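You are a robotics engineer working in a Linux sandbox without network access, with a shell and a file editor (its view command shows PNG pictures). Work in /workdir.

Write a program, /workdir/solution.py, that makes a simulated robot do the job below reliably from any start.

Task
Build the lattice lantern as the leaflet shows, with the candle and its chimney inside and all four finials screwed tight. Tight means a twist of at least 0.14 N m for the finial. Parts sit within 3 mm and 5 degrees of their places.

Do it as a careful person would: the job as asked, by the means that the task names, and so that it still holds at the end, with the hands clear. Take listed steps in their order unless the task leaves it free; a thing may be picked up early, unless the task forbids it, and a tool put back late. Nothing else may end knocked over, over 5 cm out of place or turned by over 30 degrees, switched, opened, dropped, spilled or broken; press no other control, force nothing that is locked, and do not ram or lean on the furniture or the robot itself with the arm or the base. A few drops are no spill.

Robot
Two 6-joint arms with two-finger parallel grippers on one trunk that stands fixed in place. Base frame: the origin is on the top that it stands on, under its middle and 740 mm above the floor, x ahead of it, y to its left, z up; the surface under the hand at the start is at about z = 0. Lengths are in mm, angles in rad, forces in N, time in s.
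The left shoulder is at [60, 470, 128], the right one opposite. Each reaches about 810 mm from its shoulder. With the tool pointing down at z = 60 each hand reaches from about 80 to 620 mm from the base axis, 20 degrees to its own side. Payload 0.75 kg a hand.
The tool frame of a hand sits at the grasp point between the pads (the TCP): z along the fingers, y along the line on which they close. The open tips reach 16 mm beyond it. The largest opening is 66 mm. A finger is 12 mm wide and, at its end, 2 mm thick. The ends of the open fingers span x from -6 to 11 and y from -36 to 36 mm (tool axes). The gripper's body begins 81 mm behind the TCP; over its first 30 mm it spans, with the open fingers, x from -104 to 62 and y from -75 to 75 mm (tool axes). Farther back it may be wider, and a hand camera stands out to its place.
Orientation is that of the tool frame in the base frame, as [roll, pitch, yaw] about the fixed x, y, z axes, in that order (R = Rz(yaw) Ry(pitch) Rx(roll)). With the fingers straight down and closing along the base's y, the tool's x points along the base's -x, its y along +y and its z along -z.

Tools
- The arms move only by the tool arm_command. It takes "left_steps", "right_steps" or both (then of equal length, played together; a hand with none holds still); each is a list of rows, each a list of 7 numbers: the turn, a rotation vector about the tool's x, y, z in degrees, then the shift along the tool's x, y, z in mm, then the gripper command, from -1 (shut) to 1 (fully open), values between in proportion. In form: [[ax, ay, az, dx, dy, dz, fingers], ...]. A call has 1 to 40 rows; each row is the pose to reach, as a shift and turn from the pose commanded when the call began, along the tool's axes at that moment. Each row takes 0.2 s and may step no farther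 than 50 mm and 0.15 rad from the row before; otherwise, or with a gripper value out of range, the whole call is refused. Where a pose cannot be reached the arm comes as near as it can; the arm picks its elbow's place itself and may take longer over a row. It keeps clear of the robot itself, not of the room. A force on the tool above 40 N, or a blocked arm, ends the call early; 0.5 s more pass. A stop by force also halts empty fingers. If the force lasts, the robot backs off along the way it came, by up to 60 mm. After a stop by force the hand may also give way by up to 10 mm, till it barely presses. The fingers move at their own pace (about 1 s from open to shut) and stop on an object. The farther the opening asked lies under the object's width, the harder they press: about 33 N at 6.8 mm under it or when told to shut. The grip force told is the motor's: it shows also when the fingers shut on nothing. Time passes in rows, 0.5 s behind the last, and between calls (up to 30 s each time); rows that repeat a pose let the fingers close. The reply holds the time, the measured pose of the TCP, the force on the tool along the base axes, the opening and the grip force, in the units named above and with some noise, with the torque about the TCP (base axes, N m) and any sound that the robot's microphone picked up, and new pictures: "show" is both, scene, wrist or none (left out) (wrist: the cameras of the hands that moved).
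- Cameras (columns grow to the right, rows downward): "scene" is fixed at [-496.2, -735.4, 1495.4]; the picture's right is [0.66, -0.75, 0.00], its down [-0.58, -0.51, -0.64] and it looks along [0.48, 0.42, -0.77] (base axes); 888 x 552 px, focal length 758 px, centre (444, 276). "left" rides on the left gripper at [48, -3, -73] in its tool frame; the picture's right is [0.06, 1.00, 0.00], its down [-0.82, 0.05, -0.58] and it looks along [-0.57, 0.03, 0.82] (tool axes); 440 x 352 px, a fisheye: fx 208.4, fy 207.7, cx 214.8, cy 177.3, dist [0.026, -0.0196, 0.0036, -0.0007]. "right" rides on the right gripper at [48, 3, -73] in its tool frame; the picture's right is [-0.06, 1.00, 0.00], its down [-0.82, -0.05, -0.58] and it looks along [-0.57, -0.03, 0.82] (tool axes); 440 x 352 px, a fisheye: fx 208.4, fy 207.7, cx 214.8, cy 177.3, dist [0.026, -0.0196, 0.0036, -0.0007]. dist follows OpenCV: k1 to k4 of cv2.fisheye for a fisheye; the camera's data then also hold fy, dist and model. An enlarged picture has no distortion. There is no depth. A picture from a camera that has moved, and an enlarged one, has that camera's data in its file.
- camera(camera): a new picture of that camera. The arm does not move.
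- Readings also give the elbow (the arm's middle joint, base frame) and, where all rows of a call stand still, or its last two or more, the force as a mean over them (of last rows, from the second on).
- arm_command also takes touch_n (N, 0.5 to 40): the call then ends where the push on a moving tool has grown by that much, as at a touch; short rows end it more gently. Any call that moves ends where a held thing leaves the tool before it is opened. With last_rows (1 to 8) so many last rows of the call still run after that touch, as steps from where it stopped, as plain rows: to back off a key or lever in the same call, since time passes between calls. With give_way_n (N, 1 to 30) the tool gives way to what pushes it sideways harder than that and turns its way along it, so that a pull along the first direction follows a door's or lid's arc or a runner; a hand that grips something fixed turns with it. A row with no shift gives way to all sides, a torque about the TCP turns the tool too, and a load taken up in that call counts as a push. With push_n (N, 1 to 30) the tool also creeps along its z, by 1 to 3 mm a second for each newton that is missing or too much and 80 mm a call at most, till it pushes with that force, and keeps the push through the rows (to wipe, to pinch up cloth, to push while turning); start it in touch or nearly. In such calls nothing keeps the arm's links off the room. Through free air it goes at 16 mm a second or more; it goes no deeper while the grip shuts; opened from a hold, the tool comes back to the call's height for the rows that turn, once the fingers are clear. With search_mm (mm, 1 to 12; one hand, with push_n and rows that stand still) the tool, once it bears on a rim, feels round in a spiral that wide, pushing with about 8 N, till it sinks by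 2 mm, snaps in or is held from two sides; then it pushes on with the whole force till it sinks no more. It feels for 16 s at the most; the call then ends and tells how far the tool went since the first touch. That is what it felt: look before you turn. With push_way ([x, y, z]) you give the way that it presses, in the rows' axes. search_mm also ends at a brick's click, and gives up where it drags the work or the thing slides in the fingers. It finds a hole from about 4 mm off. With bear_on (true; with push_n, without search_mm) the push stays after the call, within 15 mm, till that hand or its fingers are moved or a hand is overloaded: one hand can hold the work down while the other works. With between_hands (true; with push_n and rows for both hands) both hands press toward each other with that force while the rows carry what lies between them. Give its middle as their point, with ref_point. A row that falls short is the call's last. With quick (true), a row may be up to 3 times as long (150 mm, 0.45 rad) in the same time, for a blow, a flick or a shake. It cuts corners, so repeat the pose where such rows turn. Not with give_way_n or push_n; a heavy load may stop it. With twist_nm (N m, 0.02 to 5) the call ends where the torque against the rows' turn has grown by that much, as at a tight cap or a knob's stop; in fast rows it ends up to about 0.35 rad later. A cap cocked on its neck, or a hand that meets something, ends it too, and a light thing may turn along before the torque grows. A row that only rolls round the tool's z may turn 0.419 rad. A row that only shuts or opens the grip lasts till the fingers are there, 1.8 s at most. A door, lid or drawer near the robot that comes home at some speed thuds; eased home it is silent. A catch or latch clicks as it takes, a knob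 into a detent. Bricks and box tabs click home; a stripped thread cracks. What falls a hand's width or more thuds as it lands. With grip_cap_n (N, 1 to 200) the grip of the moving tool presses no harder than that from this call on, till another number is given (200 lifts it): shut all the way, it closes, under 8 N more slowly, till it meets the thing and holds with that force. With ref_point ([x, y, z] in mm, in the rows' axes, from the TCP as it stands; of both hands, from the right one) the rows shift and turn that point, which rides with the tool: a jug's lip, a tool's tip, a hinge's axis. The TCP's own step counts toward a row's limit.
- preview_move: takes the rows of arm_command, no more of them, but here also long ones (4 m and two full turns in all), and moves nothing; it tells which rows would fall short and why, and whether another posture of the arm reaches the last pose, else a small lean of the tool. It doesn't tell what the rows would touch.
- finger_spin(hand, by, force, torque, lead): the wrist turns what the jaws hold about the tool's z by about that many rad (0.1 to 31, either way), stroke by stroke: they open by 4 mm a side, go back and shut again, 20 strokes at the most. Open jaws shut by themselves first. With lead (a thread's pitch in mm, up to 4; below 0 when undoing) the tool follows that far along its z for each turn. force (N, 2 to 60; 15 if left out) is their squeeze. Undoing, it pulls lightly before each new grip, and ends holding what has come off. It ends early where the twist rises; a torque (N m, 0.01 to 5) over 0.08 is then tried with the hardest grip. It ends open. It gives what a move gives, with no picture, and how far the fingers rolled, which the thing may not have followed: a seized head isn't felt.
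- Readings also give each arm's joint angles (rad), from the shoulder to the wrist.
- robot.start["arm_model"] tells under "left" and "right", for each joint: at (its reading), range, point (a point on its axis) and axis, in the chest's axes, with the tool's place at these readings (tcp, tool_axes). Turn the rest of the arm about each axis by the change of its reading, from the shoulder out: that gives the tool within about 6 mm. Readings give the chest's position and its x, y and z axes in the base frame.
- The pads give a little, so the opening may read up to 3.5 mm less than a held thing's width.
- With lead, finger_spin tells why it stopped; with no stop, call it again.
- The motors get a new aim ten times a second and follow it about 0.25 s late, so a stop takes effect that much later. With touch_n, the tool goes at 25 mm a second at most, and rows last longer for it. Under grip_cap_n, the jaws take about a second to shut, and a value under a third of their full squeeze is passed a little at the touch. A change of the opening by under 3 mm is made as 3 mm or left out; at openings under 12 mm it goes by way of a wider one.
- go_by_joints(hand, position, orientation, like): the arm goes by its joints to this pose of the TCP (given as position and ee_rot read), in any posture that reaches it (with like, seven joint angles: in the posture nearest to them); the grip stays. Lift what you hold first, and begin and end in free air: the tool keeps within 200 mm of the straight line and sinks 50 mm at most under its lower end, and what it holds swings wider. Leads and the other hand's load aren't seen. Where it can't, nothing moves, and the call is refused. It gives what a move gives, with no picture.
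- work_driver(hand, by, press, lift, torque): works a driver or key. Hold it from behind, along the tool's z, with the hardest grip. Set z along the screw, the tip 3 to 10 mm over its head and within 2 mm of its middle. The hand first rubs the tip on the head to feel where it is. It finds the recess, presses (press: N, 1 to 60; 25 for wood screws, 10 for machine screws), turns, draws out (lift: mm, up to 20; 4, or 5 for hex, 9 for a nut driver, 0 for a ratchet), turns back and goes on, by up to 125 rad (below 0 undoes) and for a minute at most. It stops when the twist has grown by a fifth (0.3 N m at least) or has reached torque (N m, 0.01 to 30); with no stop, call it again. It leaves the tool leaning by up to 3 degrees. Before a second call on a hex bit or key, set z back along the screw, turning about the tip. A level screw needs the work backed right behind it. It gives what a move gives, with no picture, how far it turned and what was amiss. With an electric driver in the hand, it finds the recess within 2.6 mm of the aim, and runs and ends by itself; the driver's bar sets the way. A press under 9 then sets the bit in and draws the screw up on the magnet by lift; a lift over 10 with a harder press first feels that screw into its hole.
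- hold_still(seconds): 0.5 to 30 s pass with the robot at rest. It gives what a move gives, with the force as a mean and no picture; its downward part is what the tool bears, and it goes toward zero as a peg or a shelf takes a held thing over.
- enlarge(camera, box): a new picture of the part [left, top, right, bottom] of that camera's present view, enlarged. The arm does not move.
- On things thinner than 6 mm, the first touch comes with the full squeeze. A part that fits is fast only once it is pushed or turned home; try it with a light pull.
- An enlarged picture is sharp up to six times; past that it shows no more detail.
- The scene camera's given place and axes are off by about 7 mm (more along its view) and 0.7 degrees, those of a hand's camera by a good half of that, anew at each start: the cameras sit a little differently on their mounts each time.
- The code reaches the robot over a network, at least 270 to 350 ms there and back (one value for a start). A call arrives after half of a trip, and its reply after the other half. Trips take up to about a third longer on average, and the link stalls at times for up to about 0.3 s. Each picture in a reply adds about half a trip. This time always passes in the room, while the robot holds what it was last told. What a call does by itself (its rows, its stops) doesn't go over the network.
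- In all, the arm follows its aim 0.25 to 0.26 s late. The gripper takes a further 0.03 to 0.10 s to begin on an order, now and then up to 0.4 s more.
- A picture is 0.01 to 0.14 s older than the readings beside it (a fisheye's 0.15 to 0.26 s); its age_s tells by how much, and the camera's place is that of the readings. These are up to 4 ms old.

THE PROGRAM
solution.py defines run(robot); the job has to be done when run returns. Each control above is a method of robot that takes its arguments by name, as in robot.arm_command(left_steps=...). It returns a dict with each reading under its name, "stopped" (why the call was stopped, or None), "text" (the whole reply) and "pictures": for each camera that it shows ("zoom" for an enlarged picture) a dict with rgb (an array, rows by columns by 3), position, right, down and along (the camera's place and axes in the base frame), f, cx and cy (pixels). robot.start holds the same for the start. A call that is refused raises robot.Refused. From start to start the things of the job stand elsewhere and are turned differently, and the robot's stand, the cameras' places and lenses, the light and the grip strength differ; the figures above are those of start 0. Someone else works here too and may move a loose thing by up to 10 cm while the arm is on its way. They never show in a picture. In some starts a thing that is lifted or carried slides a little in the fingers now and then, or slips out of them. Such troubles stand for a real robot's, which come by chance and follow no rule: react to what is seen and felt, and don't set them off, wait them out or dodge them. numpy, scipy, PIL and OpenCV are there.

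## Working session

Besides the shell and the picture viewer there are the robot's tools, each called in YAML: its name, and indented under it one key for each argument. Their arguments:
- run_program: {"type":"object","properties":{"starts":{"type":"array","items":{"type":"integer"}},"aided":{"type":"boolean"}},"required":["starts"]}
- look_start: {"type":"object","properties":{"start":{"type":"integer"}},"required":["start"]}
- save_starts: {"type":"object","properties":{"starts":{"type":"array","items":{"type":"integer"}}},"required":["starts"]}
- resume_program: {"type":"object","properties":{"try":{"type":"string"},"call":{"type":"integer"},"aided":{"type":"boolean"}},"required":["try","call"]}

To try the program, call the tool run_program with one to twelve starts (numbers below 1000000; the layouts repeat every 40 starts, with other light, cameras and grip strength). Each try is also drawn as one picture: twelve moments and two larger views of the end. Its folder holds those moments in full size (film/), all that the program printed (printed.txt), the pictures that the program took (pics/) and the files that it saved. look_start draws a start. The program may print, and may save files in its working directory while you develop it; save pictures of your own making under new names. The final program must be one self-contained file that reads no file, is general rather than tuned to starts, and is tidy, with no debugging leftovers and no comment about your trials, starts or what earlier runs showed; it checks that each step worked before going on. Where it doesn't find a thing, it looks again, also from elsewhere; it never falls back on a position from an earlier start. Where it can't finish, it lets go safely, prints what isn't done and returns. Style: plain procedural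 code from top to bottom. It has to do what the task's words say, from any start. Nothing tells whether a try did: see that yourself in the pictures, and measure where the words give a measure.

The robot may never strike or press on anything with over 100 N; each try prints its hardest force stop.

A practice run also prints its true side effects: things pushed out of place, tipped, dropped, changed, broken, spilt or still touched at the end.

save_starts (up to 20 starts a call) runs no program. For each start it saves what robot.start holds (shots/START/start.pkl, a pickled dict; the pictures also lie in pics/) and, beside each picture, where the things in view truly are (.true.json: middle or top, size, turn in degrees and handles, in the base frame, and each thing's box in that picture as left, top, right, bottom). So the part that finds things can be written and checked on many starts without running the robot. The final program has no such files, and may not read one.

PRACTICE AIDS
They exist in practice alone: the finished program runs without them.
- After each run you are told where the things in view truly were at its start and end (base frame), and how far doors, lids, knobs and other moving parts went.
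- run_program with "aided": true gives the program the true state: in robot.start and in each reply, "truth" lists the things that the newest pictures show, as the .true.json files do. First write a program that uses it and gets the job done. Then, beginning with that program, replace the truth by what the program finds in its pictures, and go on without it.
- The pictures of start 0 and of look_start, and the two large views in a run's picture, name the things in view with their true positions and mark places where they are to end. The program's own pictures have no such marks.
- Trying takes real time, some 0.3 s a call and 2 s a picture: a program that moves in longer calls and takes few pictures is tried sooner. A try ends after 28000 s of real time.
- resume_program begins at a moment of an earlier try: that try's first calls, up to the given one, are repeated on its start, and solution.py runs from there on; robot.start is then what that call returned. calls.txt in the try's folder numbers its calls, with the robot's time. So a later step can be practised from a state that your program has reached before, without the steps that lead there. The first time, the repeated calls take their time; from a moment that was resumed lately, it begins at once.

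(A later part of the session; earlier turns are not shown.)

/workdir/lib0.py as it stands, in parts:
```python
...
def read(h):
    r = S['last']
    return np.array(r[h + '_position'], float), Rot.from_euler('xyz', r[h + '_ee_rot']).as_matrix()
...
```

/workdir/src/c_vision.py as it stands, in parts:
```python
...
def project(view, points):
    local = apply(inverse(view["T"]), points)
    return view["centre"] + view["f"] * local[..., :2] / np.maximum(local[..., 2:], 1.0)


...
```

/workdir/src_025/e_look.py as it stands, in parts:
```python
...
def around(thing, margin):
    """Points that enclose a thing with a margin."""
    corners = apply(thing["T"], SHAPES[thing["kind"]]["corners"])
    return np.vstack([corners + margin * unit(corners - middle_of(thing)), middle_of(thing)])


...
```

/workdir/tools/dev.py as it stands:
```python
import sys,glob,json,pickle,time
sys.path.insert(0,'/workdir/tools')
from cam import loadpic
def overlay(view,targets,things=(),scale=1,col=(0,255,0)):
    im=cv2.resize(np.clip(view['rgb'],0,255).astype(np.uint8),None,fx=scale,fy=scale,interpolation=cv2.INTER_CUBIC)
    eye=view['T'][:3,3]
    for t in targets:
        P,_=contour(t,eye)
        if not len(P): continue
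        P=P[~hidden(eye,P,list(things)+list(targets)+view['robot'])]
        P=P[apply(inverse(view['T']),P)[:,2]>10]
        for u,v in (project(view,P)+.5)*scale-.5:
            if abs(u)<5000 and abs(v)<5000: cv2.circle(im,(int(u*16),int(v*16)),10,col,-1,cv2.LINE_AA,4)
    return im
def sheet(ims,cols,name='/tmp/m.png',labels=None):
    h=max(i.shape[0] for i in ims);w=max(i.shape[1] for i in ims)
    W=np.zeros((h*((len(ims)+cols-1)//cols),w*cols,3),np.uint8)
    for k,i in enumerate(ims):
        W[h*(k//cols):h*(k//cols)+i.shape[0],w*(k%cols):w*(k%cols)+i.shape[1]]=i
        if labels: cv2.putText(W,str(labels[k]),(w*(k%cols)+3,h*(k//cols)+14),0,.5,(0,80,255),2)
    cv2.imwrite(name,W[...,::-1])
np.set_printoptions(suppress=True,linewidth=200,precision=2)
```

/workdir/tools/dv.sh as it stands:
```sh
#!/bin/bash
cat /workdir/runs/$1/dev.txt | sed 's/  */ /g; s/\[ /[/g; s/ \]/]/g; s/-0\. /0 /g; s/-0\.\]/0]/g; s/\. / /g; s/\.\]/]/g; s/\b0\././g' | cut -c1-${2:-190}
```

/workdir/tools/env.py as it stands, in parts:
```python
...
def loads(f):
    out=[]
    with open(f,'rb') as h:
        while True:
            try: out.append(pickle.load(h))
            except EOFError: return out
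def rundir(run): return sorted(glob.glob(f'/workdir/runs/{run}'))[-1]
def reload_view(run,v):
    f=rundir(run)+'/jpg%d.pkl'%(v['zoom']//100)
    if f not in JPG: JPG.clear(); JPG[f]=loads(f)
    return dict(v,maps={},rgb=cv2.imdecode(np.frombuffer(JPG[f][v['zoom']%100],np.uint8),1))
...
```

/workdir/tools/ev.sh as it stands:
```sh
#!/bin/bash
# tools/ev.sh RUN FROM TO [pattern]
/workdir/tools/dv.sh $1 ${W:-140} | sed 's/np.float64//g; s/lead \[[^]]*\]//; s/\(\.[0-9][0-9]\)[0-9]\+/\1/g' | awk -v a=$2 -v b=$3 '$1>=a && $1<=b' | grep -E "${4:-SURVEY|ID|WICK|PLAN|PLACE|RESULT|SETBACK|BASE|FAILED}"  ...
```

```bash
cd /workdir && sed -i 's/SURVEY|ID|WICK|PLAN|PLACE|RESULT|SETBACK|BASE|FAILED/SURVEY|PIN|PLAN|CAST|RESULT|SETBACK|BASE|JOG|SOUND/' tools/ev.sh && tools/ev.sh 026_start60 0 260 | cut -c1-130
```

```text
81 SURVEY [50 -550 570 420]
81 PIN frame [377 -199 18] by [0 0 0] lean 0 sc .34 s .70
81 PIN hood [417 -374 37] by [1 2 0] lean 14 sc .14 s .66
84 PIN hood [417 -374 37] by [0 0 0] lean 14 sc .29 s .67
84 PIN post [375 270 74] by [-2 0 -1] lean 0 sc .28 s .58
84 PIN post [376 160 74] by [2 -1 0] lean 0 sc .21 s .64
84 PIN post [375 322 74] by [-3 0 -1] lean 0 sc .20 s .55
84 PIN cup [160 -111 20] by [0 -1 5] lean 0 sc .32 s .68
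84 PIN candle [239 -98 43] by [1 0 1] lean 0 sc .70 s .67
84 PIN panel [147 16 63] by [-1 -15 4] lean 2 sc .24 s .65
84 PIN panel [147 18 59] by [-1 10 0] lean 2 sc .23 s .66
84 PIN panel [235 205 71] by [1 0 0] lean 0 sc .23 s .55
84 PIN chimney [222 -353 65] by [2 -2 0] lean 0 sc .23 s .38
86 PIN chimney [222 -353 64] by [0 0 -1] lean 0 sc .27 s .43
86 PIN finial [209 85 22] by [1 1 0] lean 101 sc .50 s .50
89 PIN finial [209 85 21] by [0 0 0] lean 100 sc .53 s .56
89 PIN finial [124 261 9] by [-2 6 -6] lean 100 sc .45 s .52
91 PIN finial [123 261 8] by [0 0 0] lean 100 sc .51 s .56
91 PIN finial [144 138 17] by [0 1 -1] lean 140 sc .44 s .51
93 PIN finial [145 137 14] by [1 -1 -3] lean 145 sc .51 s .61
93 PIN finial [516 240 14] by [-15 2 5] lean 0 sc .27 s .30
95 PIN finial [516 240 15] by [0 0 0] lean 0 sc .26 s .27
95 PIN finial [124 -29 12] by [-1 0 0] lean 139 sc .25 s .35
99 PIN finial [124 -30 12] by [0 -1 0] lean 139 sc .27 s .26
99 PLAN candle right tilt 10 w 32 drop 0 merit -1 [239 -97 13] lean 0 [113 -223 0]
102 SETBACK the candle is not where it was
107 PIN candle [232 -105 28] by [-6 -9 -15] lean 89 sc .74 s .10
118 SURVEY [102 -235 362 25]
118 PIN candle [184 -47 40] by [-1 -1 -2] lean 0 sc .77 s .69
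118 PLAN finial left tilt -100 w 25 drop 0 merit -32 [223 81 24] lean 100 [274 306 25]
128 SETBACK stopped in row 6 (left hand): the force on the tool passed its limit at 45 N (the readings are from after the stop); t
134 PIN finial [209 85 21] by [0 0 0] lean 100 sc .56 s .61
134 PLAN finial left tilt 100 w 25 drop 0 merit -39 [223 81 23] lean 100 [248 281 25]
143 SETBACK stopped in row 6 (left hand): the force on the tool passed its limit at 42 N (the readings are from after the stop); t
149 PIN finial [208 85 22] by [0 0 1] lean 104 sc .56 s .57
149 PLAN finial left tilt -100 w 21 drop 0 merit -32 [222 81 26] lean 104 [285 306 25]
158 SETBACK stopped in row 7 (left hand): the force on the tool passed its limit at 40 N (the readings are from after the stop); t
164 PIN finial [209 86 21] by [0 0 -1] lean 100 sc .56 s .60
164 PLAN finial left tilt -100 w 25 drop 0 merit -33 [223 81 24] lean 100 [290 303 25]
172 SETBACK stopped in row 6 (left hand): the force on the tool passed its limit at 40 N (the readings are from after the stop); t
178 PIN finial [209 85 21] by [0 0 0] lean 100 sc .56 s .60
178 PLAN finial left tilt -100 w 25 drop 0 merit -41 [223 81 23] lean 100 [302 332 25]
187 SETBACK stopped in row 5 (left hand): the force on the tool passed its limit at 46 N (the readings are from after the stop); t
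193 PIN finial [209 85 21] by [0 0 0] lean 100 sc .56 s .63
193 PLAN finial left tilt 100 w 25 drop 0 merit -49 [223 81 23] lean 100 [282 283 25]
202 SETBACK stopped in row 5 (left hand): the force on the tool passed its limit at 46 N (the readings are from after the stop); t
208 PIN finial [208 85 22] by [0 0 1] lean 104 sc .56 s .58
208 PLAN finial left tilt -100 w 21 drop 0 merit -41 [222 81 26] lean 104 [260 282 25]
217 SETBACK stopped in row 8 (left hand): the force on the tool passed its limit at 41 N (the readings are from after the stop); t
223 PIN finial [209 86 21] by [0 0 -1] lean 100 sc .56 s .61
223 PLAN finial left tilt -100 w 25 drop 0 merit -49 [223 81 23] lean 100 [305 332 25]
231 SETBACK stopped in row 6 (left hand): the force on the tool passed its limit at 46 N (the readings are from after the stop); t
237 PIN finial [209 85 21] by [0 0 0] lean 100 sc .56 s .60
237 PLAN finial left tilt 100 w 25 drop 0 merit -42 [223 81 23] lean 100 [312 348 25]
246 SETBACK stopped in row 5 (left hand): the force on the tool passed its limit at 45 N (the readings are from after the stop); t
252 PIN finial [209 85 22] by [0 0 1] lean 103 sc .56 s .56
252 PLAN finial left tilt 100 w 21 drop 0 merit -46 [223 81 25] lean 103 [281 301 25]
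```

```bash
cd /workdir && cat src/g_grasp.py src/d_arm.py
```

```text
# ---------------------------------------------------------------- choosing grasps

PAD = np.array([3.0, 0.0, 10.0])
LIFT = 45.0
FAILED = []


def pinches(width, spots, tilts, twists=(0,)):
    """Poses of the tool in a part's own axes: the pads at a spot, the hand tilted from the part's top by so many
    degrees and, over a part that lies, twisted about the vertical."""
    return [{"width": width, "tilt": tilt, "merit": -0.04 * abs(tilt - 15) - 0.15 * abs(twist),
             "grip": pose(spot) @ turn(x=np.radians(twist)) @ turn(y=np.pi + np.radians(tilt)) @ pose(-PAD)}
            for spot, tilt, twist in product(spots, tilts, twists)]


PARTS = {  # the grip force, the equal turns round the part's axis, the lean in degrees from which it rights itself
    kind: {"squeeze": squeeze, "turns": turns, "rocks": rocks, "pinches": ways} for kind, squeeze, turns, rocks, ways in (
        ("rod", 33, 24, 0, pinches(5, [(0, 0, 142)], range(-20, 31, 10))),
        ("cup", 20, 24, 0, pinches(60, [(0, 0, 12)], range(-30, 41, 10))),
        ("candle", 25, 24, 8, pinches(32, [(0, 0, 49)], range(-110, 111, 10))),
        ("chimney", 22, 24, 0, pinches(52, [(0, 0, 92)], range(-110, 111, 10))),
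        ("post", 33, 4, 0, pinches(22, [(0, 0, 115)], [-90, *range(-65, 66, 5), 90])),
        ("post foot", 0, 4, 0, pinches(22, [(0, 0, 76)], range(-10, 21, 5))),
        ("panel", 33, 2, 0, pinches(5, [(x, 0, 112) for x in (0, -25, 25)], range(-90, 91, 10))),
        ("frame", 33, 4, 0, pinches(30, [(0, 52, 7.5), (0, -52, 7.5)], range(-30, 31, 10))),
        ("hood", 25, 4, 0, pinches(23, [(0, 0, 42)], range(-30, 41, 10))),
        ("finial", 33, 24, 24, pinches(21, [(-3, 0, 9)], [0]) + pinches(21, [(1, 0, 9)], [30, 60, 70])
         + pinches(21, [(-1, 0, 9)], [-30, -60, -70]) + pinches(21, [(0, 0, 6)], [100, 130, 160, -100, -130, -160])
         + pinches(25, [(0, 0, 6)], [70, 100, 130, -70, -100, -130], [25, -25])
         + pinches(30, [(0, 0, 13)], [70, 100, 130, -70, -100, -130], [55, -55])
         + pinches(30, [(0, y, 13) for y in (0, -4, 4)], [95, -95], [90, 72, -72])))}


def solids_of(things):
    """The solids of the things: with the table and the board, and without."""
    return bodies(things), bodies([thing for thing in things if thing["kind"] not in ("room", "board")])


def surroundings(*left_out):
    return solids_of(all_but(*left_out))


def merit(hand, tool, heights, opening, solids):
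    """How good it is to move the hand straight up or down through these heights above the pose tool."""
    postures = [reach(hand, shift(z=height) @ tool) for height in heights] if abs(tool[2, 1]) < 0.3 else [None]
    if any(joints is None for joints in postures) or np.ptp(postures, axis=0).max() > 1.2:
        return -np.inf
    room = 20.0
    for joints in postures:
        parts = arm_parts(hand, joints, opening)
        room = min(gap(parts[1:3], solids[0], room), gap(parts[3:], solids[1], room) + 3)
        if room < 4 or gap(parts[3:], solids[0], 0) < 0:
            return -np.inf
    failures = sum(length(difference(tool, T) * (1, 1, 1, 60, 60, 60)) < 25 for T in FAILED)
    return 12 * np.log(room / 20) + min(map(comfort, postures)) - 100 * tool[2, 1] ** 2 - 6 * failures


def best_turn(way, grip, T, heights, spare, solids):
    """Of the poses in which a thing at T looks the same, the one that suits the grip best, with its merit."""
    turns = PARTS[way["thing"]["kind"]]["turns"]
    level = np.arctan2(T[2, 1], T[2, 0]) if turns > 4 else 0
    poses = [T @ turn(z=level + 2 * np.pi * k / turns) for k in range(turns)]
    merits = [merit(way["hand"], S @ grip, heights, min(66, way["width"] + spare), solids) for S in poses]
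    return max(merits), poses[np.argmax(merits)]


def ranked(plans):
    return sorted([plan for plan in plans if plan["merit"] > -np.inf], key=lambda plan: -plan["merit"])


def best_of(plans):
    if not plans:
        raise Setback("no hand can take the part as it lies")
    return plans[0]


def takings(thing, solids, tilts=(0, 180), hands=HANDS):
    """The ways to take a thing where it is, the best first. Lying posts and chimneys have no upper end."""
    kind, poses, found = thing["kind"], [thing["T"]], []
    if kind in ("post", "chimney") and lean_of(thing["T"]) > 1:
        poses.append(end_for_end(thing))
    for hand, pinch, T in product(hands, PARTS[kind]["pinches"], poses):
        if tilts[0] <= abs(pinch["tilt"]) <= tilts[1]:
            way = dict(pinch, hand=hand, thing=thing)
            worth, start = best_turn(way, pinch["grip"], T, (0, LIFT / 2, LIFT), 14, solids)
            found.append(dict(way, merit=pinch["merit"] + worth, start=start))
    return ranked(found)


def moves(ways, goal, solids, hover=LIFT, drops=(0,), rocks=0):
    """The ways that also serve to lower the thing to goal from hover mm above, and let it go some drop higher."""
    found = []
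    for way, drop in product(ways, drops):
        lean = np.clip(np.radians(abs(way["tilt"]) - 38) - lean_of(goal), 0, np.radians(rocks))
        rock, raised = turn(y=-np.sign(way["tilt"]) * lean), shift(z=way["width"] / 2 * np.sin(lean) * (1 + lean_of(goal)))
        worth, end = best_turn(way, rock @ way["grip"], raised @ goal, np.linspace(drop, hover, 4), 8, solids)
        found.append(dict(way, merit=way["merit"] + worth - 0.4 * drop, end=end @ rock, drop=drop))
    return ranked(found)


def free_spots(thing, radius, solids, hands):
    """Level places out of the lantern's way with room for a thing, those at the easiest reach of the hands first."""
    spots, random = [], np.random.default_rng(CELL["calls"])
    for x, y in random.uniform((105, -480), (470, 380), (500, 2)):
        levels = ground(np.array(square(radius + 12, 0, x, y)))
        if np.ptp(levels) == 0 and np.abs((x, y) - HOME).max() > 115 + radius:
            T = shift(x, y, levels[0])
            if gap([{"kind": "finial", "T": T}], solids[1], radius + 25) >= radius + 25:
                spots.append(T)
    return sorted(spots, key=lambda T: max(abs(length((T - SHOULDERS[hand])[:2, 3]) - 380) for hand in hands))


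def moves_aside(thing, hands, lying=False):
    """Ways to stand or lay a thing on a free spot from which one of the hands can take it on."""
    kind, solids, found = thing["kind"], surroundings(thing), []
    ways, corners = takings(thing, solids, (0, 180 if lying else 90)), SHAPES[kind]["corners"]
    ways = [way for hand in HANDS for way in [way for way in ways if way["hand"] == hand][:5]]
    lean = turn(y=np.radians(RESTS[kind][int(lying)][0]))
    rest = pose(-middle_of({"kind": kind, "T": lean}) * (1, 1, 0) - UP * apply(lean, corners)[:, 2].min()) @ lean
    for hand in hands if ways else ():
        shared = [hand] if any(way["hand"] == hand for way in ways) else HANDS
        for count, spot in enumerate(free_spots(thing, length(apply(rest, corners)[:, :2]).max(), solids, shared)[:80]):
            if count < 12 or not found:
                goal = spot @ turn(z=np.arctan2(*(SHOULDERS[hand] - spot)[1::-1, 3]) + 0.5 * (count % 3 - 1)) @ rest
                for onward in takings({"kind": kind, "T": goal}, solids, (60, 60) if lying else (0, 0), [hand])[:1]:
                    found += [dict(plan, merit=plan["merit"] + onward["merit"])
                              for plan in moves(ways, goal, solids, rocks=PARTS[kind]["rocks"])]
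    return ranked(found)


# ---------------------------------------------------------------- what the program knows, and the arms' geometry

CELL = {}
ARMS = {}
THINGS = []
ROOM, MARGIN, UNKNOWN = [{"kind": kind, "T": np.eye(4)} for kind in ("room", "margin", "unknown")]
SHOULDERS = {hand: shift(60, 470 * SIDE[hand], 128) for hand in HANDS}
LIMITS = np.array([[-2.6, -1.5, 0.6, -2.8, 0.25, -2.95], [2.6, 1.1, 2.85, 2.8, 2.15, 2.95]])
LEVERS = np.array([550, 550, 450, 250, 250, 120])


class Setback(Exception):
    """A step did not work out as planned."""


def links(joints):
    """The poses of the upper arm, the forearm and the tool, as seen from the shoulder."""
    upper = turn(z=joints[0]) @ turn(y=joints[1])
    fore = upper @ shift(59.55, 0, 300) @ turn(y=joints[2] - np.pi / 2) @ turn(x=joints[3])
    return upper, fore, fore @ shift(300) @ turn(y=joints[4] + np.pi / 2) @ turn(z=joints[5]) @ shift(z=199.8)


def joints_for(T):
    """The joint angles that bring the tool to T, as seen from the shoulder."""
    x, y, z = T[:3, 3] - 199.8 * T[:3, 2]
    bend = np.arccos(np.clip((x * x + y * y + z * z - 305.85 ** 2 - 300 ** 2) / (2 * 305.85 * 300), -1, 1))
    rise = np.arctan2(np.hypot(x, y), z) - np.arctan2(300 * np.sin(bend), 305.85 + 300 * np.cos(bend))
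    wrist = turn(y=np.pi / 2 - rise - bend) @ turn(z=-np.arctan2(y, x)) @ T
    return np.array([np.arctan2(y, x), rise - 0.19595, bend + 0.19595, np.arctan2(wrist[1, 2], -wrist[2, 2]),
                     np.arccos(np.clip(wrist[0, 2], -1, 1)), np.arctan2(wrist[0, 1], -wrist[0, 0])])


def tool_pose(hand, joints=None):
    arm = ARMS[hand]
    return arm["stand"] @ links((arm["joints"] if joints is None else joints) + arm["zero"])[2]


def reach(hand, T, slack=0.0):
    """The joint readings at which the tool truly is at T, or None where it cannot get there."""
    joints = joints_for(inverse(ARMS[hand]["stand"]) @ T) - ARMS[hand]["zero"]
    slack = slack * np.array([1, 1, 3, 2, 0.5, 1.3])
    return joints if np.all((joints > LIMITS[0] - slack) & (joints < LIMITS[1] + slack)) else None


def posture(hand, T):
    joints = reach(hand, T, 0.1)
    if joints is None:
        raise Setback(f"the {hand} hand does not reach that far")
    return joints


def arm_parts(hand, joints=None, width=None):
    arm = ARMS[hand]
    upper, fore, tool = [arm["stand"] @ T for T in links((arm["joints"] if joints is None else joints) + arm["zero"])]
    width = width or max(arm["width"], arm["opening"])
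    return [{"kind": "upper arm", "T": upper}, {"kind": "forearm", "T": fore}, {"kind": "hand", "T": tool},
            {"kind": "finger+", "T": tool @ shift(y=width / 2)}, {"kind": "finger-", "T": tool @ shift(y=-width / 2)}]


def moving_parts(hand, joints=None):
    """The forearm, the hand and what it holds."""
    arm, parts = ARMS[hand], arm_parts(hand, joints)[1:]
    return parts + ([{"kind": arm["held"]["kind"], "T": parts[1]["T"] @ arm["grasp"]}] if arm["held"] else [])


def all_but(*left_out):
    return [thing for thing in THINGS if not any(thing is other for other in left_out)]


# ---------------------------------------------------------------- clearance and routes

def bodies(things):
    """The solids of the things where they stand, gathered for gap()."""
    found = [(body, thing["T"], inverse(thing["T"])) for thing in things for body in SHAPES[thing["kind"]]["solids"]]
    planes = [body["planes"] @ back for body, _, back in found]
    return {"planes": planes, "all planes": np.vstack(planes), "firsts": np.cumsum([0] + [len(p) for p in planes[:-1]]),
            "points": [body["points"] @ T.T for body, T, _ in found],
            "middles": np.array([T @ body["middle"] for body, T, _ in found]),
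            "radii": np.array([body["radius"] for body, _, _ in found])}


def gap(things, obstacles, enough=30.0):
    """The clearance between things and obstacles, up to enough; below zero where they overlap."""
    for thing in things:
        for body in SHAPES[thing["kind"]]["solids"]:
            middle = thing["T"] @ body["middle"]
            apart = np.maximum(np.maximum.reduceat(obstacles["all planes"] @ middle, obstacles["firsts"]),
                               length(obstacles["middles"] - middle) - obstacles["radii"])
            near = np.flatnonzero(apart - body["radius"] < enough)
            if len(near):
                points, planes = thing["T"] @ body["points"].T, body["planes"] @ inverse(thing["T"])
            for k in near:
                enough = min(enough, (obstacles["planes"][k] @ points).max(0).min(),
                             (planes @ obstacles["points"][k].T).max(0).min())
    return enough


def between(start, goal, stride):
    return np.linspace(start, goal, 2 + int(length((goal - start) * LEVERS) / stride))[1:]


def route(hand, goal):
    """Postures that lead the arm, and what it holds, round everything else to the posture goal."""
    ends = [ARMS[hand]["joints"], goal]
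    obstacles = bodies(all_but(ARMS[hand]["held"]) + arm_parts(OTHER[hand]))
    room = [gap(moving_parts(hand, end), obstacles) - 3 for end in ends]

    def clear(a, b):
        for joints in between(a, b, 20)[::-1]:
            needed = min([20] + [r + 0.12 * length((joints - end) * LEVERS) for r, end in zip(room, ends)])
            if gap(moving_parts(hand, joints), obstacles, needed) < needed:
                return False
        return True

    random = np.random.default_rng(CELL["calls"])
    trees = [[[end]] for end in ends]
    for attempt in range(900):
        spread = min(1.0, 0.1 + attempt / 100) * random.uniform(0.2, 1)
        via = ends[0] + np.clip(random.uniform(-0.4, 1.4), 0, 1) * (goal - ends[0])
        via = np.clip(via + spread * random.normal([0, -0.5, -0.1, 0, 0, 0], [0.3, 0.3, 0.3, 0.4, 0.4, 0.6]), *LIMITS)
        via, joined = via if attempt else goal, []
        for tree in trees:
            branch = min(tree, key=lambda path: length((path[-1] - via) * LEVERS))
            if clear(branch[-1], via):
                tree.append(branch + [via])
                joined.append(tree[-1])
        if len(joined) == 2:
            rest, path = joined[0][1:] + joined[1][-2::-1], [ends[0]]
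            while rest:
                k = next(k for k in reversed(range(len(rest))) if k == 0 or clear(path[-1], rest[k]))
                path, rest = path + [rest[k]], rest[k + 1:]
            return path[1:]
    raise Setback(f"no free way for the {hand} arm")


# ---------------------------------------------------------------- moving the arms

def take_readings(reply):
    CELL["calls"] += 1
    for hand, arm in ARMS.items():
        arm["read"] = pose(reply[f"{hand}_position"], Rotation.from_euler("xyz", reply[f"{hand}_ee_rot"]).as_matrix())
        arm.update(joints=joints_for(inverse(SHOULDERS[hand]) @ arm["read"]), width=reply[f"{hand}_width"],
                   twist=-arm["read"][:3, 2] @ reply[f"{hand}_wrist_torque"])
        if arm["held"]:
            arm["held"]["T"] = tool_pose(hand) @ arm["grasp"]
    return reply


def fix_command(hand):
    """Give the arm an absolute pose, since rows count from the commanded pose and that is not reported."""
    arm = ARMS[hand]
    arm["command"] = shift(z=6) @ arm["read"]
    try:
        take_readings(CELL["robot"].go_by_joints(
            hand=hand, position=arm["command"][:3, 3].tolist(),
            orientation=Rotation.from_matrix(arm["command"][:3, :3]).as_euler("xyz").tolist()))
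        arm["adrift"] = False
    except CELL["robot"].Refused:
        arm["command"] = arm["read"]


def lead_of(hand):
    """How far the joints' commands lie ahead of their readings."""
    return joints_for(inverse(SHOULDERS[hand]) @ ARMS[hand]["command"]) - ARMS[hand]["joints"]


def friction(joints):
    """The leads at which the joints begin to move backwards and forwards."""
    radius = length(apply(links(joints)[2], (0, 0, -140))[:2])
    return np.array([[-3, -8 - 0.08 * radius, -15, -5, -7, -4], [3, -3, 3, 5, 2, 4]]) / 1000


def commands_for(hand, path):
    """The poses to command for a path of postures: each leads by as much as the joints' friction holds back."""
    last, poses = ARMS[hand]["joints"], []
    lead = np.clip(lead_of(hand), *friction(last) + np.outer([-1, 1], [0.004, 0.008, 0.008, 0.01, 0.008, 0.008]))
    for joints in path:
        step, last = joints - last, joints
        missing = np.where(step < 0, *friction(joints)) - lead
        most = np.abs(step) * np.where(missing * step > 0, [0.5, 3, 0.6, 0.3, 0.3, 0.3], 0.2)
        lead = lead + np.clip(missing, -most, most)
        poses.append(SHOULDERS[hand] @ links(joints + lead)[2])
    return poses


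def send(hand, poses, **options):
    """Command the poses row by row. A stop on the way is a setback, and resets the commands of both arms."""
    arm = ARMS[hand]
    arm["parked"] = False
    for batch in [poses[first:first + 40] for first in range(0, len(poses), 40)]:
        steps = [difference(inverse(arm["command"]) @ T, np.eye(4)) for T in batch]
        rows = [np.r_[np.degrees(step[3:]), step[:3], arm["opening"] / 33 - 1].tolist() for step in steps]
        reply = take_readings(CELL["robot"].arm_command(**{f"{hand}_steps": rows}, **options))
        if reply["stopped"] or any("out of reach" in key for key in reply):
            for either in ARMS.values():
                either.update(command=either["read"], adrift=True)
            raise Setback(reply["stopped"] or f"the {hand} arm fell short")
        arm["command"] = batch[-1]
        if arm["held"] and arm["width"] < 1.5:
            raise Setback(f"the {arm['held']['kind']} has slipped out of the fingers")


def relax(hand):
    """Take the push off the arm, so that it stays where it is when the fingers open."""
    joints = ARMS[hand]["joints"]
    send(hand, [SHOULDERS[hand] @ links(joints + friction(joints).mean(0))[2]])


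def follow(hand, path, stride=45):
    rows = [joints for a, b in zip([ARMS[hand]["joints"]] + path, path) for joints in
            np.linspace(a, b, 2 + int(max(length((b - a) * LEVERS) / stride, np.abs(b - a).max() / 0.12)))[1:]]
    poses = [ARMS[hand]["command"]]
    for T in commands_for(hand, rows):
        step = difference(T, poses[-1])
        count = 1 + int(max(length(step[:3]) / 49, length(step[3:]) / 0.148))
        poses += [nudged(poses[-1], step * k / count) for k in range(1, count + 1)]
    send(hand, poses[1:])


def way_up(hand, joints):
    """Postures straight above this one, up to where the hand is clear of the things round it, also when it opens."""
    things, path = bodies(all_but(ROOM, MARGIN, ARMS[hand]["held"])), []
    others = bodies([ROOM, MARGIN] + arm_parts(OTHER[hand]))
    while gap(moving_parts(hand, joints) + arm_parts(hand, joints, 66)[3:], things) < 20:
        joints = reach(hand, shift(z=10) @ tool_pose(hand, joints), 0.05)
        if joints is None or gap(arm_parts(hand, joints)[1:], others) < 0:
            break
        path.append(joints)
    return path


def travel(hand, goal, opening=66.0):
    """Go to a posture: slowly up into the open, across by a free way, and slowly down."""
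    arm = ARMS[hand]
    if arm["adrift"]:
        fix_command(hand)
    follow(hand, way_up(hand, arm["joints"]))
    arm["opening"] = arm["opening"] if arm["held"] else opening
    down = way_up(hand, goal)[::-1] + [goal]
    path = [arm["joints"]] + route(hand, down[0])
    follow(hand, [between(*path[:2], 15)[0], *path[1:-1], *between(*path[-2:], 10)[1:][-3:], *down])


def park(hand):
    arm = ARMS[hand]
    if not arm["parked"]:
        travel(hand, np.array([-0.1 * SIDE[hand], -0.6, 1.65, 0, 1.5, np.clip(arm["joints"][5], -1.6, 1.6)]))
        arm["parked"] = True


def park_both():
    for hand in sorted(HANDS, key=lambda hand: -ARMS[hand]["read"][2, 3]):
        park(hand)


def move_straight(hand, T, stride=15):
    """Move the tool to T along a line, and ease in at the end."""
    step, poses, left = difference(tool_pose(hand), T), [], 0.0
    distance = length(step[:3]) + 10 * stride * length(step[3:]) + 0.01
    while left < distance:
        poses.insert(0, nudged(T, step * left / distance))
        left += min(stride, 1.2 + left / 3)
    follow(hand, [posture(hand, S) for S in poses], 70)


def set_fingers(hand, opening, force=200):
    ARMS[hand]["opening"] = float(np.clip(opening, 0, 66))
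    send(hand, [ARMS[hand]["command"]] * 3, grip_cap_n=force)


def servo(hand, T, point, gain=0.7):
    """One small step of the tool towards T that cares most for where point (tool frame) lies sideways."""
    joints, offset = ARMS[hand]["joints"], pose(point)
    here = tool_pose(hand) @ offset
    care = np.array([1, 1, 0.5, 50, 50, 50])
    slopes = np.array([difference(tool_pose(hand, joints + 1e-3 * e) @ offset, here) * 1e3 * care for e in np.eye(6)]).T
    error = difference(T @ offset, here) * care
    step = np.linalg.solve(slopes.T @ slopes + 25 * np.eye(6), slopes.T @ error)
    if -0.025 < step[1] < 0:  # the shoulder does not rise by so little: the other joints make up for it
        step = np.linalg.solve(slopes.T @ slopes + np.diag([25, 1e9, 25, 25, 25, 25]), slopes.T @ error)
    follow(hand, [joints + gain * step])
```

```bash
cd /workdir && cat src/c_vision.py src/b_shapes.py && cat tools/env.py
```

```text
# ---------------------------------------------------------------- pictures and the fitting of shapes to them

def camera_pose(picture):
    axes = np.array([picture["right"], picture["down"], picture["along"]], float).T
    return pose(picture["position"], Rotation.from_matrix(axes).as_matrix())


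def make_view(picture, T):
    """A picture without distortion, ready for the search for edges; T is where its camera is believed to be."""
    return {"T": T, "f": picture["f"], "centre": np.array([picture["cx"], picture["cy"]]) - 0.5,
            "rgb": np.array(picture["rgb"], np.uint8), "maps": {}, "robot": []}


def smooth(image):
    return cv2.GaussianBlur(np.float32(image), (0, 0), 0.7)


def gradients(image, glass):
    """How a picture changes along its rows and its columns; glass shows by its green tint more than by its shade."""
    image = smooth(image)
    if glass:
        red, green, _ = cv2.split(cv2.GaussianBlur(image, (0, 0), 0.8))
        image = np.dstack([0.3 * image, 3200 * (green - red) / (green + red + 40)])
    return [cv2.Sobel(image, -1, *order, scale=0.125) for order in ((1, 0), (0, 1))]


def project(view, points):
    local = apply(inverse(view["T"]), points)
    return view["centre"] + view["f"] * local[..., :2] / np.maximum(local[..., 2:], 1.0)


def rays(view, pixels):
    flat = (np.asarray(pixels, float) - view["centre"]) / view["f"]
    return unit(np.concatenate([flat, np.ones_like(flat[..., :1])], -1) @ view["T"][:3, :3].T)


def inside(view, pixels, margin=3):
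    return np.all((pixels > margin) & (pixels < np.array(view["rgb"].shape[1::-1]) - 1 - margin), -1)


def sample(image, pixels):
    pixels = pixels.astype(np.float32)
    return cv2.remap(image, pixels[..., 0], pixels[..., 1], cv2.INTER_LINEAR, borderMode=cv2.BORDER_CONSTANT)


def contour(thing, eye):
    """Points on the edges and on the outline of a thing as seen from eye, with the direction of the edge at each."""
    form = SHAPES[thing["kind"]]
    ex, ey, ez = apply(inverse(thing["T"]), eye)
    points, ways = [form["points"]], [form["ways"]]
    for x, y, r0, z0, r1, z1 in form["cones"]:
        cosine = (r0 + (r1 - r0) / (z1 - z0) * (ez - z0)) / (np.hypot(ex - x, ey - y) + 1e-6)
        for sign in (-1, 1) if abs(cosine) < 0.95 else ():
            angle = np.arctan2(ey - y, ex - x) + sign * np.arccos(cosine)
            a, b = [np.array([x + r * np.cos(angle), y + r * np.sin(angle), z]) for r, z in ((r0, z0), (r1, z1))]
            points.append(along(a, b, form["spacing"]))
            ways.append(np.tile(unit(b - a), (len(points[-1]), 1)))
    return apply(thing["T"], np.vstack(points)), np.vstack(ways) @ thing["T"][:3, :3].T


def hidden(eye, points, things):
    """Which of the points the things hide from eye."""
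    covered = np.zeros(len(points), bool)
    for thing in [thing for thing in things if thing["kind"] not in ("chimney", "margin", "unknown")]:
        back = inverse(thing["T"])
        start = apply(back, eye)
        sight = apply(back, points) - start
        ways = unit(sight)
        for body in SHAPES[thing["kind"]]["solids"]:
            to_middle = body["middle"][:3] - start
            near = np.flatnonzero(~covered & (to_middle @ to_middle - (ways @ to_middle) ** 2 < body["radius"] ** 2))
            if len(near):
                outside = body["planes"] @ np.r_[start, 1] + thing.get("shrink", 0.5)
                slope = sight[near] @ body["planes"][:, :3].T
                crossing = -outside / np.where(np.abs(slope) < 1e-9, 1e-9, slope)
                enter = np.where(slope < 0, crossing, 0).max(1)
                leave = np.where(slope >= 0, crossing, 1).min(1)
                covered[near] = np.maximum(enter, 22 / length(sight[near])) < np.minimum(leave, 1)
    return covered


def find_edges(view, thing, things, reach):
    """Look across the thing's visible contour, reach mm either way, for the strongest edges that run along it."""
    eye = view["T"][:3, 3]
    points, ways = contour(thing, eye)
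    pixels = project(view, points)
    local = apply(inverse(view["T"]), points)
    keep = inside(view, pixels) & (local[:, 2] > 15) & (np.abs(np.sum(unit(points - eye) * ways, 1)) < 0.99)
    keep[keep] = ~hidden(eye, points[keep], things + view["robot"])
    if keep.sum() < 4:
        return None
    points, ways, pixels, local = points[keep], ways[keep], pixels[keep], local[keep]
    stride = project(view, points + 0.1 * ways) - pixels
    tangent = unit(stride)
    normal = tangent[:, ::-1] * (1, -1)
    slope = np.c_[normal, -np.sum(normal * local[:, :2], 1) / local[:, 2]] * view["f"] / local[:, 2:]
    scale = length(slope)
    span = int(np.clip(reach * np.percentile(scale, 80), 4, 70))
    strip = pixels[:, None] + np.arange(-span, span + 1)[:, None] * normal[:, None]
    left, top, right, bottom = np.maximum(np.r_[strip.min((0, 1)) - 6, strip.max((0, 1)) + 7], 0).astype(int)
    dx, dy = [sum(sample(image, strip - (left, top) + k * tangent[:, None]) for k in (-2, 0, 2)) / 3
              for image in gradients(view["rgb"][top:bottom, left:right], thing["kind"] == "chimney")]
    across = length(dx * normal[:, None, :1] + dy * normal[:, None, 1:])
    clean = np.maximum(across - 1.5 * length(dx * tangent[:, None, :1] + dy * tangent[:, None, 1:]) - 0.7, 0)
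    strength = clean / (clean + 2.5 + 0.04 * sample(view["rgb"], strip).mean(2))
    before, here, after = across[:, :-2], across[:, 1:-1], across[:, 2:]
    strength = strength[:, 1:-1] * ((here > before) & (here >= after))
    offset = np.arange(1 - span, span) + np.clip((after - before) / (2 * np.abs(2 * here - before - after) + 1e-6), -1, 1)
    best = np.argsort(-strength, 1)[:, :6]
    return {"view": view, "thing": thing, "points": points, "slope": slope @ view["T"][:3, :3].T, "scale": scale,
            "offset": np.take_along_axis(offset, best, 1), "strength": np.take_along_axis(strength, best, 1),
            "weight": np.minimum(1, length(stride) * 10 * SHAPES[thing["kind"]]["spacing"] / 4)}


def freedom(members, spread, about=None, axes=None):
    """Things or views that may move as one: by about spread (three shifts, three turns), round the point about."""
    basis = np.kron(np.eye(2), np.eye(3) if axes is None else axes) * np.array(spread, float)
    basis = basis[:, np.flatnonzero(spread)]
    return {"members": members, "basis": basis, "moved": np.zeros(basis.shape[1]),
            "about": np.array(members[0]["T"][:3, 3] if about is None else about, float)}


def displace(members, about, step):
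    for member in members:
        member["T"] = nudged(pose(about), step) @ pose(-about) @ member["T"]


def edge_slopes(edges, free):
    """How far, in pixels, each contour point goes across its edge for each of the free motions."""
    sign = sum((member is edges["thing"]) - (member is edges["view"]) for member in free["members"])
    return sign * np.c_[edges["slope"], np.cross(edges["points"] - free["about"], edges["slope"])] @ free["basis"]


def match(steps, slopes, offset, strength, blur):
    """For each trial step and contour point: how well an edge matches it, and where that edge is."""
    score = strength * np.exp(-0.5 * ((offset - (steps @ slopes.T)[..., None]) / blur[:, None]) ** 2)
    return score.max(2), offset[np.arange(len(offset)), score.argmax(2)]


def fit(views, targets, things, frees, reaches=(6, 2.5, 1.5)):
    """Move what is free till the targets' contours lie on edges in the views. Gives the share that does, 0 to 1."""
    things = things + [t for t in targets if not any(t is other for other in things)]
    random = np.random.default_rng(0)
    for stage, reach in enumerate(reaches):
        found = [e for e in (find_edges(v, t, things, reach) for v in views for t in targets) if e]
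        if not found:
            for item in views + targets:
                item["support"] = 0.0
            return 0.0
        offset, strength, weight, scale = [np.concatenate([e[key] for e in found])
                                           for key in ("offset", "strength", "weight", "scale")]
        slopes = np.vstack([np.hstack([edge_slopes(e, free) for free in frees]) for e in found])
        moved = np.concatenate([free["moved"] for free in frees])
        sharp = np.hypot(0.7, 0.25 * scale)
        steps = np.zeros((1, len(moved)))
        if stage == 0 and reach > 3:
            few = slice(None, None, 1 + len(weight) // 300)
            trials = random.normal(size=(1200, len(moved))) * random.uniform(0.4, 1.3, (1200, 1))
            blur = np.hypot(sharp, 0.1 * reach * scale)[few]
            scores = match(trials, slopes[few], offset[few], strength[few], blur)[0] @ weight[few]
            steps = np.vstack([steps, trials[np.argsort(-scores)[:24]]])
        for blur in np.array([0.2, 0.15, 0.1, 0.07, 0.04, 0.02, 0, 0]) * reach:
            score, goal = match(steps, slopes, offset, strength, np.hypot(sharp, blur * scale))
            pull = slopes.T * (score * weight / (2 * np.hypot(sharp, blur * scale)) ** 2)[:, None]
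            stiffness = pull @ slopes + np.eye(len(moved))
            steps = np.linalg.solve(stiffness, pull @ goal[..., None] - moved[:, None])[..., 0]
        score = match(steps, slopes, offset, strength, 1.3 * sharp)[0] * weight
        best = np.argmax(score.sum(1) / weight.sum() - 0.002 * length(steps + moved) ** 2)
        for free, own in zip(frees, np.split(steps[best], np.cumsum([len(free["moved"]) for free in frees]))):
            step = free["basis"] @ own
            displace(free["members"], free["about"], step)
            free.update(moved=free["moved"] + own, about=free["about"] + step[:3])
    for item in views + targets:
        mine = np.concatenate([[item is e["view"] or item is e["thing"]] * len(e["weight"]) for e in found])
        item["support"] = score[best, mine].sum() / (weight[mine].sum() + 3)
    return score[best].sum() / (weight.sum() + 3)




# ---------------------------------------------------------------- shapes of the parts and of the robot

def block(x0, x1, y0, y1, z0, z1):
    return [(x, y, z) for x in (x0, x1) for y in (y0, y1) for z in (z0, z1)]


def drum(radius, z0, z1, x=0.0, y=0.0, sides=12):
    angles = np.arange(sides) * 2 * np.pi / sides
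    return [(x + radius * np.cos(a), y + radius * np.sin(a), z) for a in angles for z in (z0, z1)]


def square(half, z, x=0.0, y=0.0):
    return [(x + a * half, y + b * half, z) for a, b in CORNERS]


def outline(points):
    return list(zip(points, points[1:] + points[:1]))


def lathe(profile, x=0.0, y=0.0):
    """The cones of a turned shape, from its (radius, height) pairs."""
    return [(x, y, *a, *b) for a, b in zip(profile, profile[1:])]


def along(a, b, spacing):
    count = max(1, round(length(np.subtract(b, a)) / spacing))
    return np.asarray(a) + np.outer((np.arange(count) + 0.5) / count, np.subtract(b, a))


def solid(corners):
    """A convex solid: its planes, points along its edges and a sphere round it."""
    corners = np.array(corners, float)
    hull = ConvexHull(corners)
    points = [corners]
    for face, triangle in enumerate(hull.simplices):
        for k, neighbour in enumerate(hull.neighbors[face]):
            if face < neighbour and hull.equations[face, :3] @ hull.equations[neighbour, :3] < 0.999:
                a, b = corners[np.delete(triangle, k)]
                points.append(along(a, b, max(6, length(b - a) / 25)))
    middle = (corners.min(0) + corners.max(0)) / 2
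    return {"planes": np.unique(hull.equations.round(5), axis=0), "points": np.insert(np.vstack(points), 3, 1, 1),
            "middle": np.r_[middle, 1], "radius": length(corners - middle).max(), "corners": corners}


def shape(solids, lines=(), rings=(), cones=(), spacing=3.0):
    """Solids for hiding and clearance; straight edges, circles (x, y, z, radius) and cones to look for."""
    points, ways = [np.zeros((0, 3))], [np.zeros((0, 3))]
    for a, b in lines:
        points.append(along(a, b, spacing))
        ways.append(np.tile(unit(np.subtract(b, a)), (len(points[-1]), 1)))
    for x, y, z, radius in rings:
        angles = np.linspace(0, 2 * np.pi, max(12, round(2 * np.pi * radius / spacing)), endpoint=False)
        points.append(np.c_[x + radius * np.cos(angles), y + radius * np.sin(angles), z + 0 * angles])
        ways.append(np.c_[-np.sin(angles), np.cos(angles), 0 * angles])
    return {"solids": [solid(s) for s in solids], "corners": np.vstack(solids), "points": np.vstack(points),
            "ways": np.vstack(ways), "cones": cones, "spacing": spacing}


RODS = [(52.0 * a, 52.0 * b) for a, b in CORNERS]
ROD_TIP = 162.0
FINGER = [(-3.5, 8.5, 0, 1.5, 16), (-8.3, 12, 0.7, 8, 0), (-19, 20, 4.5, 22, -30), (-30, 30, 7, 26, -55),
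          (-21, 21, 7, 26, -68)]
FINIAL_TOP = [(4.5, 12.5), (8.5, 19), (5.8, 26), (0.5, 30)]
LEAFLET = [(0, -210, 0), (0, 210, 0), (148.5, 210, 257), (148.5, -210, 257)]
SHAPES = {
    "base": shape([block(-75, 75, -75, 75, 0, 22)] + [drum(2.6, 18, ROD_TIP, x, y, 6) for x, y in RODS],
                  outline(square(74.7, 22)) + [e for x, y in RODS for e in outline(square(11.4, 22, x, y))],
                  [(0, 0, 26, 30.35), (0, 0, 26, 34.7)] + [(x, y, ROD_TIP, 1.6) for x, y in RODS],
                  [c for x, y in RODS for c in lathe([(2.35, 24), (2.35, ROD_TIP - 2)], x, y)]),
    "lantern": shape([block(-75, 75, -75, 75, 0, 22), block(-70, 70, -70, 70, 0, 185)]),
    "rod": shape([drum(2.6, 110, ROD_TIP, sides=6)], [], [(0, 0, ROD_TIP, 1.6)], lathe([(2.35, 24), (2.35, ROD_TIP - 2)])),
    "cup": shape([drum(30, 0, 10, sides=16), drum(1, 10, 18, sides=4)], [],
                 [(0, 0, 18, 29.5), (0, 0, 18, 26.75), (0, 0, 12, 19), (0, 0, 12, 16.5), (0, 0, 0, 29.7)],
                 lathe([(29.7, 0), (29.7, 18)]), 2),
    "candle": shape([drum(16, 0, 60)], [], [(0, 0, 0, 15.8), (0, 0, 60, 15.8)], lathe([(15.9, 0), (15.9, 60)]), 2),
    "wick": shape([drum(0.5, 60, 68, sides=4)], cones=lathe([(0.8, 61), (0.8, 67.5)]), spacing=0.5),
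    "chimney": shape([drum(26, 0, 105, sides=16)], [], [(0, 0, 105, 26), (0, 0, 105, 24), (0, 0, 0, 26)],
                     lathe([(26, 0), (26, 105)]), 2),
    "post": shape([block(a * 3.4, a * 11, b * 3.4, b * 11, 0, 125) for a, b in CORNERS] + [block(-6, 6, -6, 6, 0, 125)],
                  [e for a, b in CORNERS for z in (0, 125) for e in outline(square(3.65, z, a * 7.1, b * 7.1))]
                  + outline(square(2.95, 125))
                  + [((a * x, b * y, 0), (a * x, b * y, 125)) for a, b in CORNERS
                     for x, y in ((10.75, 10.75), (10.75, 3.45), (3.45, 10.75))], spacing=2.5),
    "panel": shape([block(-45.3, 45.3, -2.5, 2.5, 0, 118)],
                   [e for y in (-2.5, 2.5) for w, z in ((45, 0), (37, 8))
                    for e in outline([(-w, y, z), (w, y, z), (w, y, 118 - z), (-w, y, 118 - z)])]),
    "peg": shape([drum(2.8, 0, 40, sides=6)]),
    "holder": shape([block(-35, 35, a * 3.3, a * 11.3, 0, 16) for a in (-1, 1)]),
    "frame": shape([block(-67, 67, a * 37, a * 67, 0, 12) for a in (-1, 1)]
                   + [block(a * 37, a * 67, -67, 67, 0, 12) for a in (-1, 1)],
                   [e for half in (66.6, 37) for z in (0, 12) for e in outline(square(half, z))],
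                   [(x, y, 12, 3.45) for x, y in RODS]),
    "hood": shape([square(40, 6) + square(40, 8) + square(13, 29), drum(11, 29, 48), drum(12.5, 48, 51),
                   block(-35.5, 35.5, -35.5, 35.5, 0, 6)],
                  [e for half, z in ((40, 7.8), (35.3, 0), (13, 28.8)) for e in outline(square(half, z))]
                  + list(zip(square(40, 7.8), square(13, 28.8))),
                  [(0, 0, 50.5, 12.5), (0, 0, 48, 12.5), (0, 0, 29, 11)], lathe([(11, 29), (11, 48)]), 2),
    "finial": shape([drum(11, 0, 10), [p for r, z in FINIAL_TOP for p in drum(r, z, z, sides=8)]], [],
                    [(0, 0, 0, 10.8), (0, 0, 9.8, 10.8), (0, 0, 0, 2.5)],
                    lathe([(10.8, 0), (10.8, 9.8)]) + lathe(FINIAL_TOP), 1),
    "board": shape([block(-148, 148, -375, 375, 0, 12)], outline([(147 * a, 374 * b, 12) for a, b in CORNERS]), spacing=8),
    "leaflet": shape([LEAFLET + [(148.5, -210, 0), (148.5, 210, 0)]], outline(LEAFLET), spacing=6),
    "room": shape([block(-200, 900, -900, 900, -30, 0), drum(54, 0, 50), drum(24, 50, 700)]
                  + [drum(*tier, 60, y, 8) for y in (-470, 470) for tier in ((104, 0, 22), (62, 22, 82), (45, 82, 160))]),
    "margin": shape([drum(36, 50, 700)] + [drum(100, 60, 170, 60, y) for y in (-470, 470)]),
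    "unknown": shape([block(100, 570, -550, 420, 0, 185),
                      block(490, 700, -345, 170, 0, 0) + block(640, 850, -345, 170, 260, 260)]),
    "upper arm": shape([block(-25, 25, -45, 45, 60, 250), block(-25, 85, -45, 45, 250, 325)]),
    "forearm": shape([block(0, 200, -40, 40, -40, 40), block(200, 320, -35, 35, -25, 25)]),
    "hand": shape([block(-20, 20, -75, 75, -96, -68), block(-36, 36, -22, 22, -130, -80), block(36, 62, -12, 12, -90, -69),
                   block(-22, 22, -28, 28, -215, -130), block(-106, -36, -22, 22, -135, -95)]),
    "finger+": shape([[p for x0, x1, y0, y1, z in FINGER for p in block(x0, x1, y0, y1, z, z)]]),
    "finger-": shape([[p for x0, x1, y0, y1, z in FINGER for p in block(x0, x1, -y0, -y1, z, z)]]),
    "finger tips": shape([drum(1, -100, -99)],
                         [((x0, a * y0, z0), (x1, a * y1, z1)) for a in (-1, 1) for x0, y0, z0, x1, y1, z1 in
                          ((-1, 32.9, 16, 7.5, 32.9, 16), (-1.4, 33, 15, -5.5, 33.7, 0), (8.5, 35.9, 15, 12, 41, 0))],
                         spacing=1),
}


import os,glob
os.environ['OMP_NUM_THREADS']='1'
exec(compile(''.join(open(f).read() for f in sorted(glob.glob('/workdir/src/[a-y]_*.py'))),'/workdir/solution.py','exec'))
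exec(open('/workdir/tools/dev.py').read())
def loads(f):
    out=[]
    with open(f,'rb') as h:
        while True:
            try: out.append(pickle.load(h))
            except EOFError: return out
def rundir(run): return sorted(glob.glob(f'/workdir/runs/{run}'))[-1]
def reload_view(run,v):
    f=rundir(run)+'/jpg%d.pkl'%(v['zoom']//100)
    if f not in JPG: JPG.clear(); JPG[f]=loads(f)
    return dict(v,maps={},rgb=cv2.imdecode(np.frombuffer(JPG[f][v['zoom']%100],np.uint8),1))
JPG={}
def relink():
    for t in THINGS:
        if 'seat' in t:
            k = min(range(len(SEATS)), key=lambda k: 1000 * (SEATS[k]['kind'] != t['kind']) + length(difference(SEATS[k]['T'], t['seat']['T'])[:2])); SEATS[k] = t['seat']
def set_state(run,call=10**9):
    n,tag,(c,a,t)=[s for s in loads(rundir(run)+'/states.pkl') if s[0]<=call][-1]
    CELL.clear(); CELL.update(c); ARMS.update(a); THINGS[:]=[{'unknown': UNKNOWN, 'room': ROOM, 'margin': MARGIN}.get(x['kind'], x) for x in t]; return n,tag
class Fake:
    """ideal arms, no pictures"""
    Refused=ValueError
    def __init__(s,start): s.start=start; s.r=dict(start); s.T={h:pose(start[h+'_position'],Rotation.from_euler('xyz',start[h+'_ee_rot']).as_matrix()) for h in HANDS}; s.rows=0; s.n=0
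    def out(s):
        for h in HANDS: s.r[h+'_position']=s.T[h][:3,3]; s.r[h+'_ee_rot']=Rotation.from_matrix(s.T[h][:3,:3]).as_euler('xyz')
        s.n+=1; return s.r
    def go_by_joints(s,hand,position,orientation): s.T[hand]=pose(position,Rotation.from_euler('xyz',orientation).as_matrix()); return s.out()
    def arm_command(s,**k):
        for h in HANDS:
            if h+'_steps' in k:
                P=[np.eye(4)]+[nudged(np.eye(4),np.r_[r[3:6],np.radians(r[:3])]) for r in k[h+'_steps']]
                for a,b in zip(P,P[1:]): d=difference(a,b); assert length(d[:3])<=50 and (length(d[3:])<=.15 or length(d[:5])<1e-6 and abs(d[5])<.419),d
                s.T[h]=s.T[h]@P[-1]; s.rows+=len(P)-1; s.r[h+'_width']=33*(1+k[h+'_steps'][-1][6])
        return s.out()

def zooms(run): return sorted(glob.glob(rundir(run)+'/pics/*zoom.png'),key=lambda f:int(os.path.basename(f).split('_')[0]))
class Replay:
    Refused=ValueError
    def __init__(s,run):
        s.start=pickle.load(open('/workdir/shots/%d/start.pkl'%int(rundir(run).split('start')[1]),'rb')); s.R=loads(rundir(run)+'/reads.pkl')[1:]; s.Z=zooms(run)
    def arm_command(s,**k): return s.R.pop(0)
    go_by_joints=arm_command
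    def enlarge(s,**k): return {'pictures':{'zoom':loadpic(s.Z.pop(0))}}
```

```bash
cd /workdir && cat > tools/showpin.py <<'E'
# tools/showpin.py RUN kind call[:index] ...  -> overlays of the pins made at those calls
exec(open('/workdir/tools/env.py').read())
run=sys.argv[1]; F=loads(rundir(run)+'/pins.pkl'); ims=[]; L=[]
for c in sys.argv[3:]:
    c,_,i=c.partition(':')
    f=[f for f in F if f['call']==int(c) and f['targets'][0]['kind']==sys.argv[2]][int(i or -1)]
    t=f['targets'][0]
    for v in f['views'][:int(os.environ.get('N',3))]:
        V=reload_view(run,v); p=project(V,around(t,30)); lo,hi=p.min(0),p.max(0); m=(lo+hi)/2; half=max(hi-lo)/2; sc=200/half
        im=overlay(V,[t] if not os.environ.get('RAW') else [],f['things'],sc)
        im=cv2.copyMakeBorder(im,400,400,400,400,0); x,y=(m*sc+400).astype(int); ims.append(im[max(0,y-200):y+200,max(0,x-200):x+200]); L.append('%s %s %.2f'%(v['camera'],v['call'],v.get('support',0)))
sheet(ims,3 if len(ims)!=4 else 4,labels=L)
E
python3 tools/showpin.py 026_start60 panel 84:0; ls runs/026_start60/ runs/026_start60/film | head -40
```

```text
runs/026_start60/:
calls.txt
dev.txt
film
film.png
fits.pkl
jpg0.pkl
jpg1.pkl
moves.pkl
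pics
pins.pkl
printed.txt
reads.pkl
solution.py
states.pkl
surveys.pkl
views.pkl

runs/026_start60/film:
00_0s.png
01_24s.png
02_61s.png
03_87s.png
04_110s.png
05_156s.png
06_229s.png
07_368s.png
08_470s.png
09_581s.png
10_809s.png
11_890s.png
```

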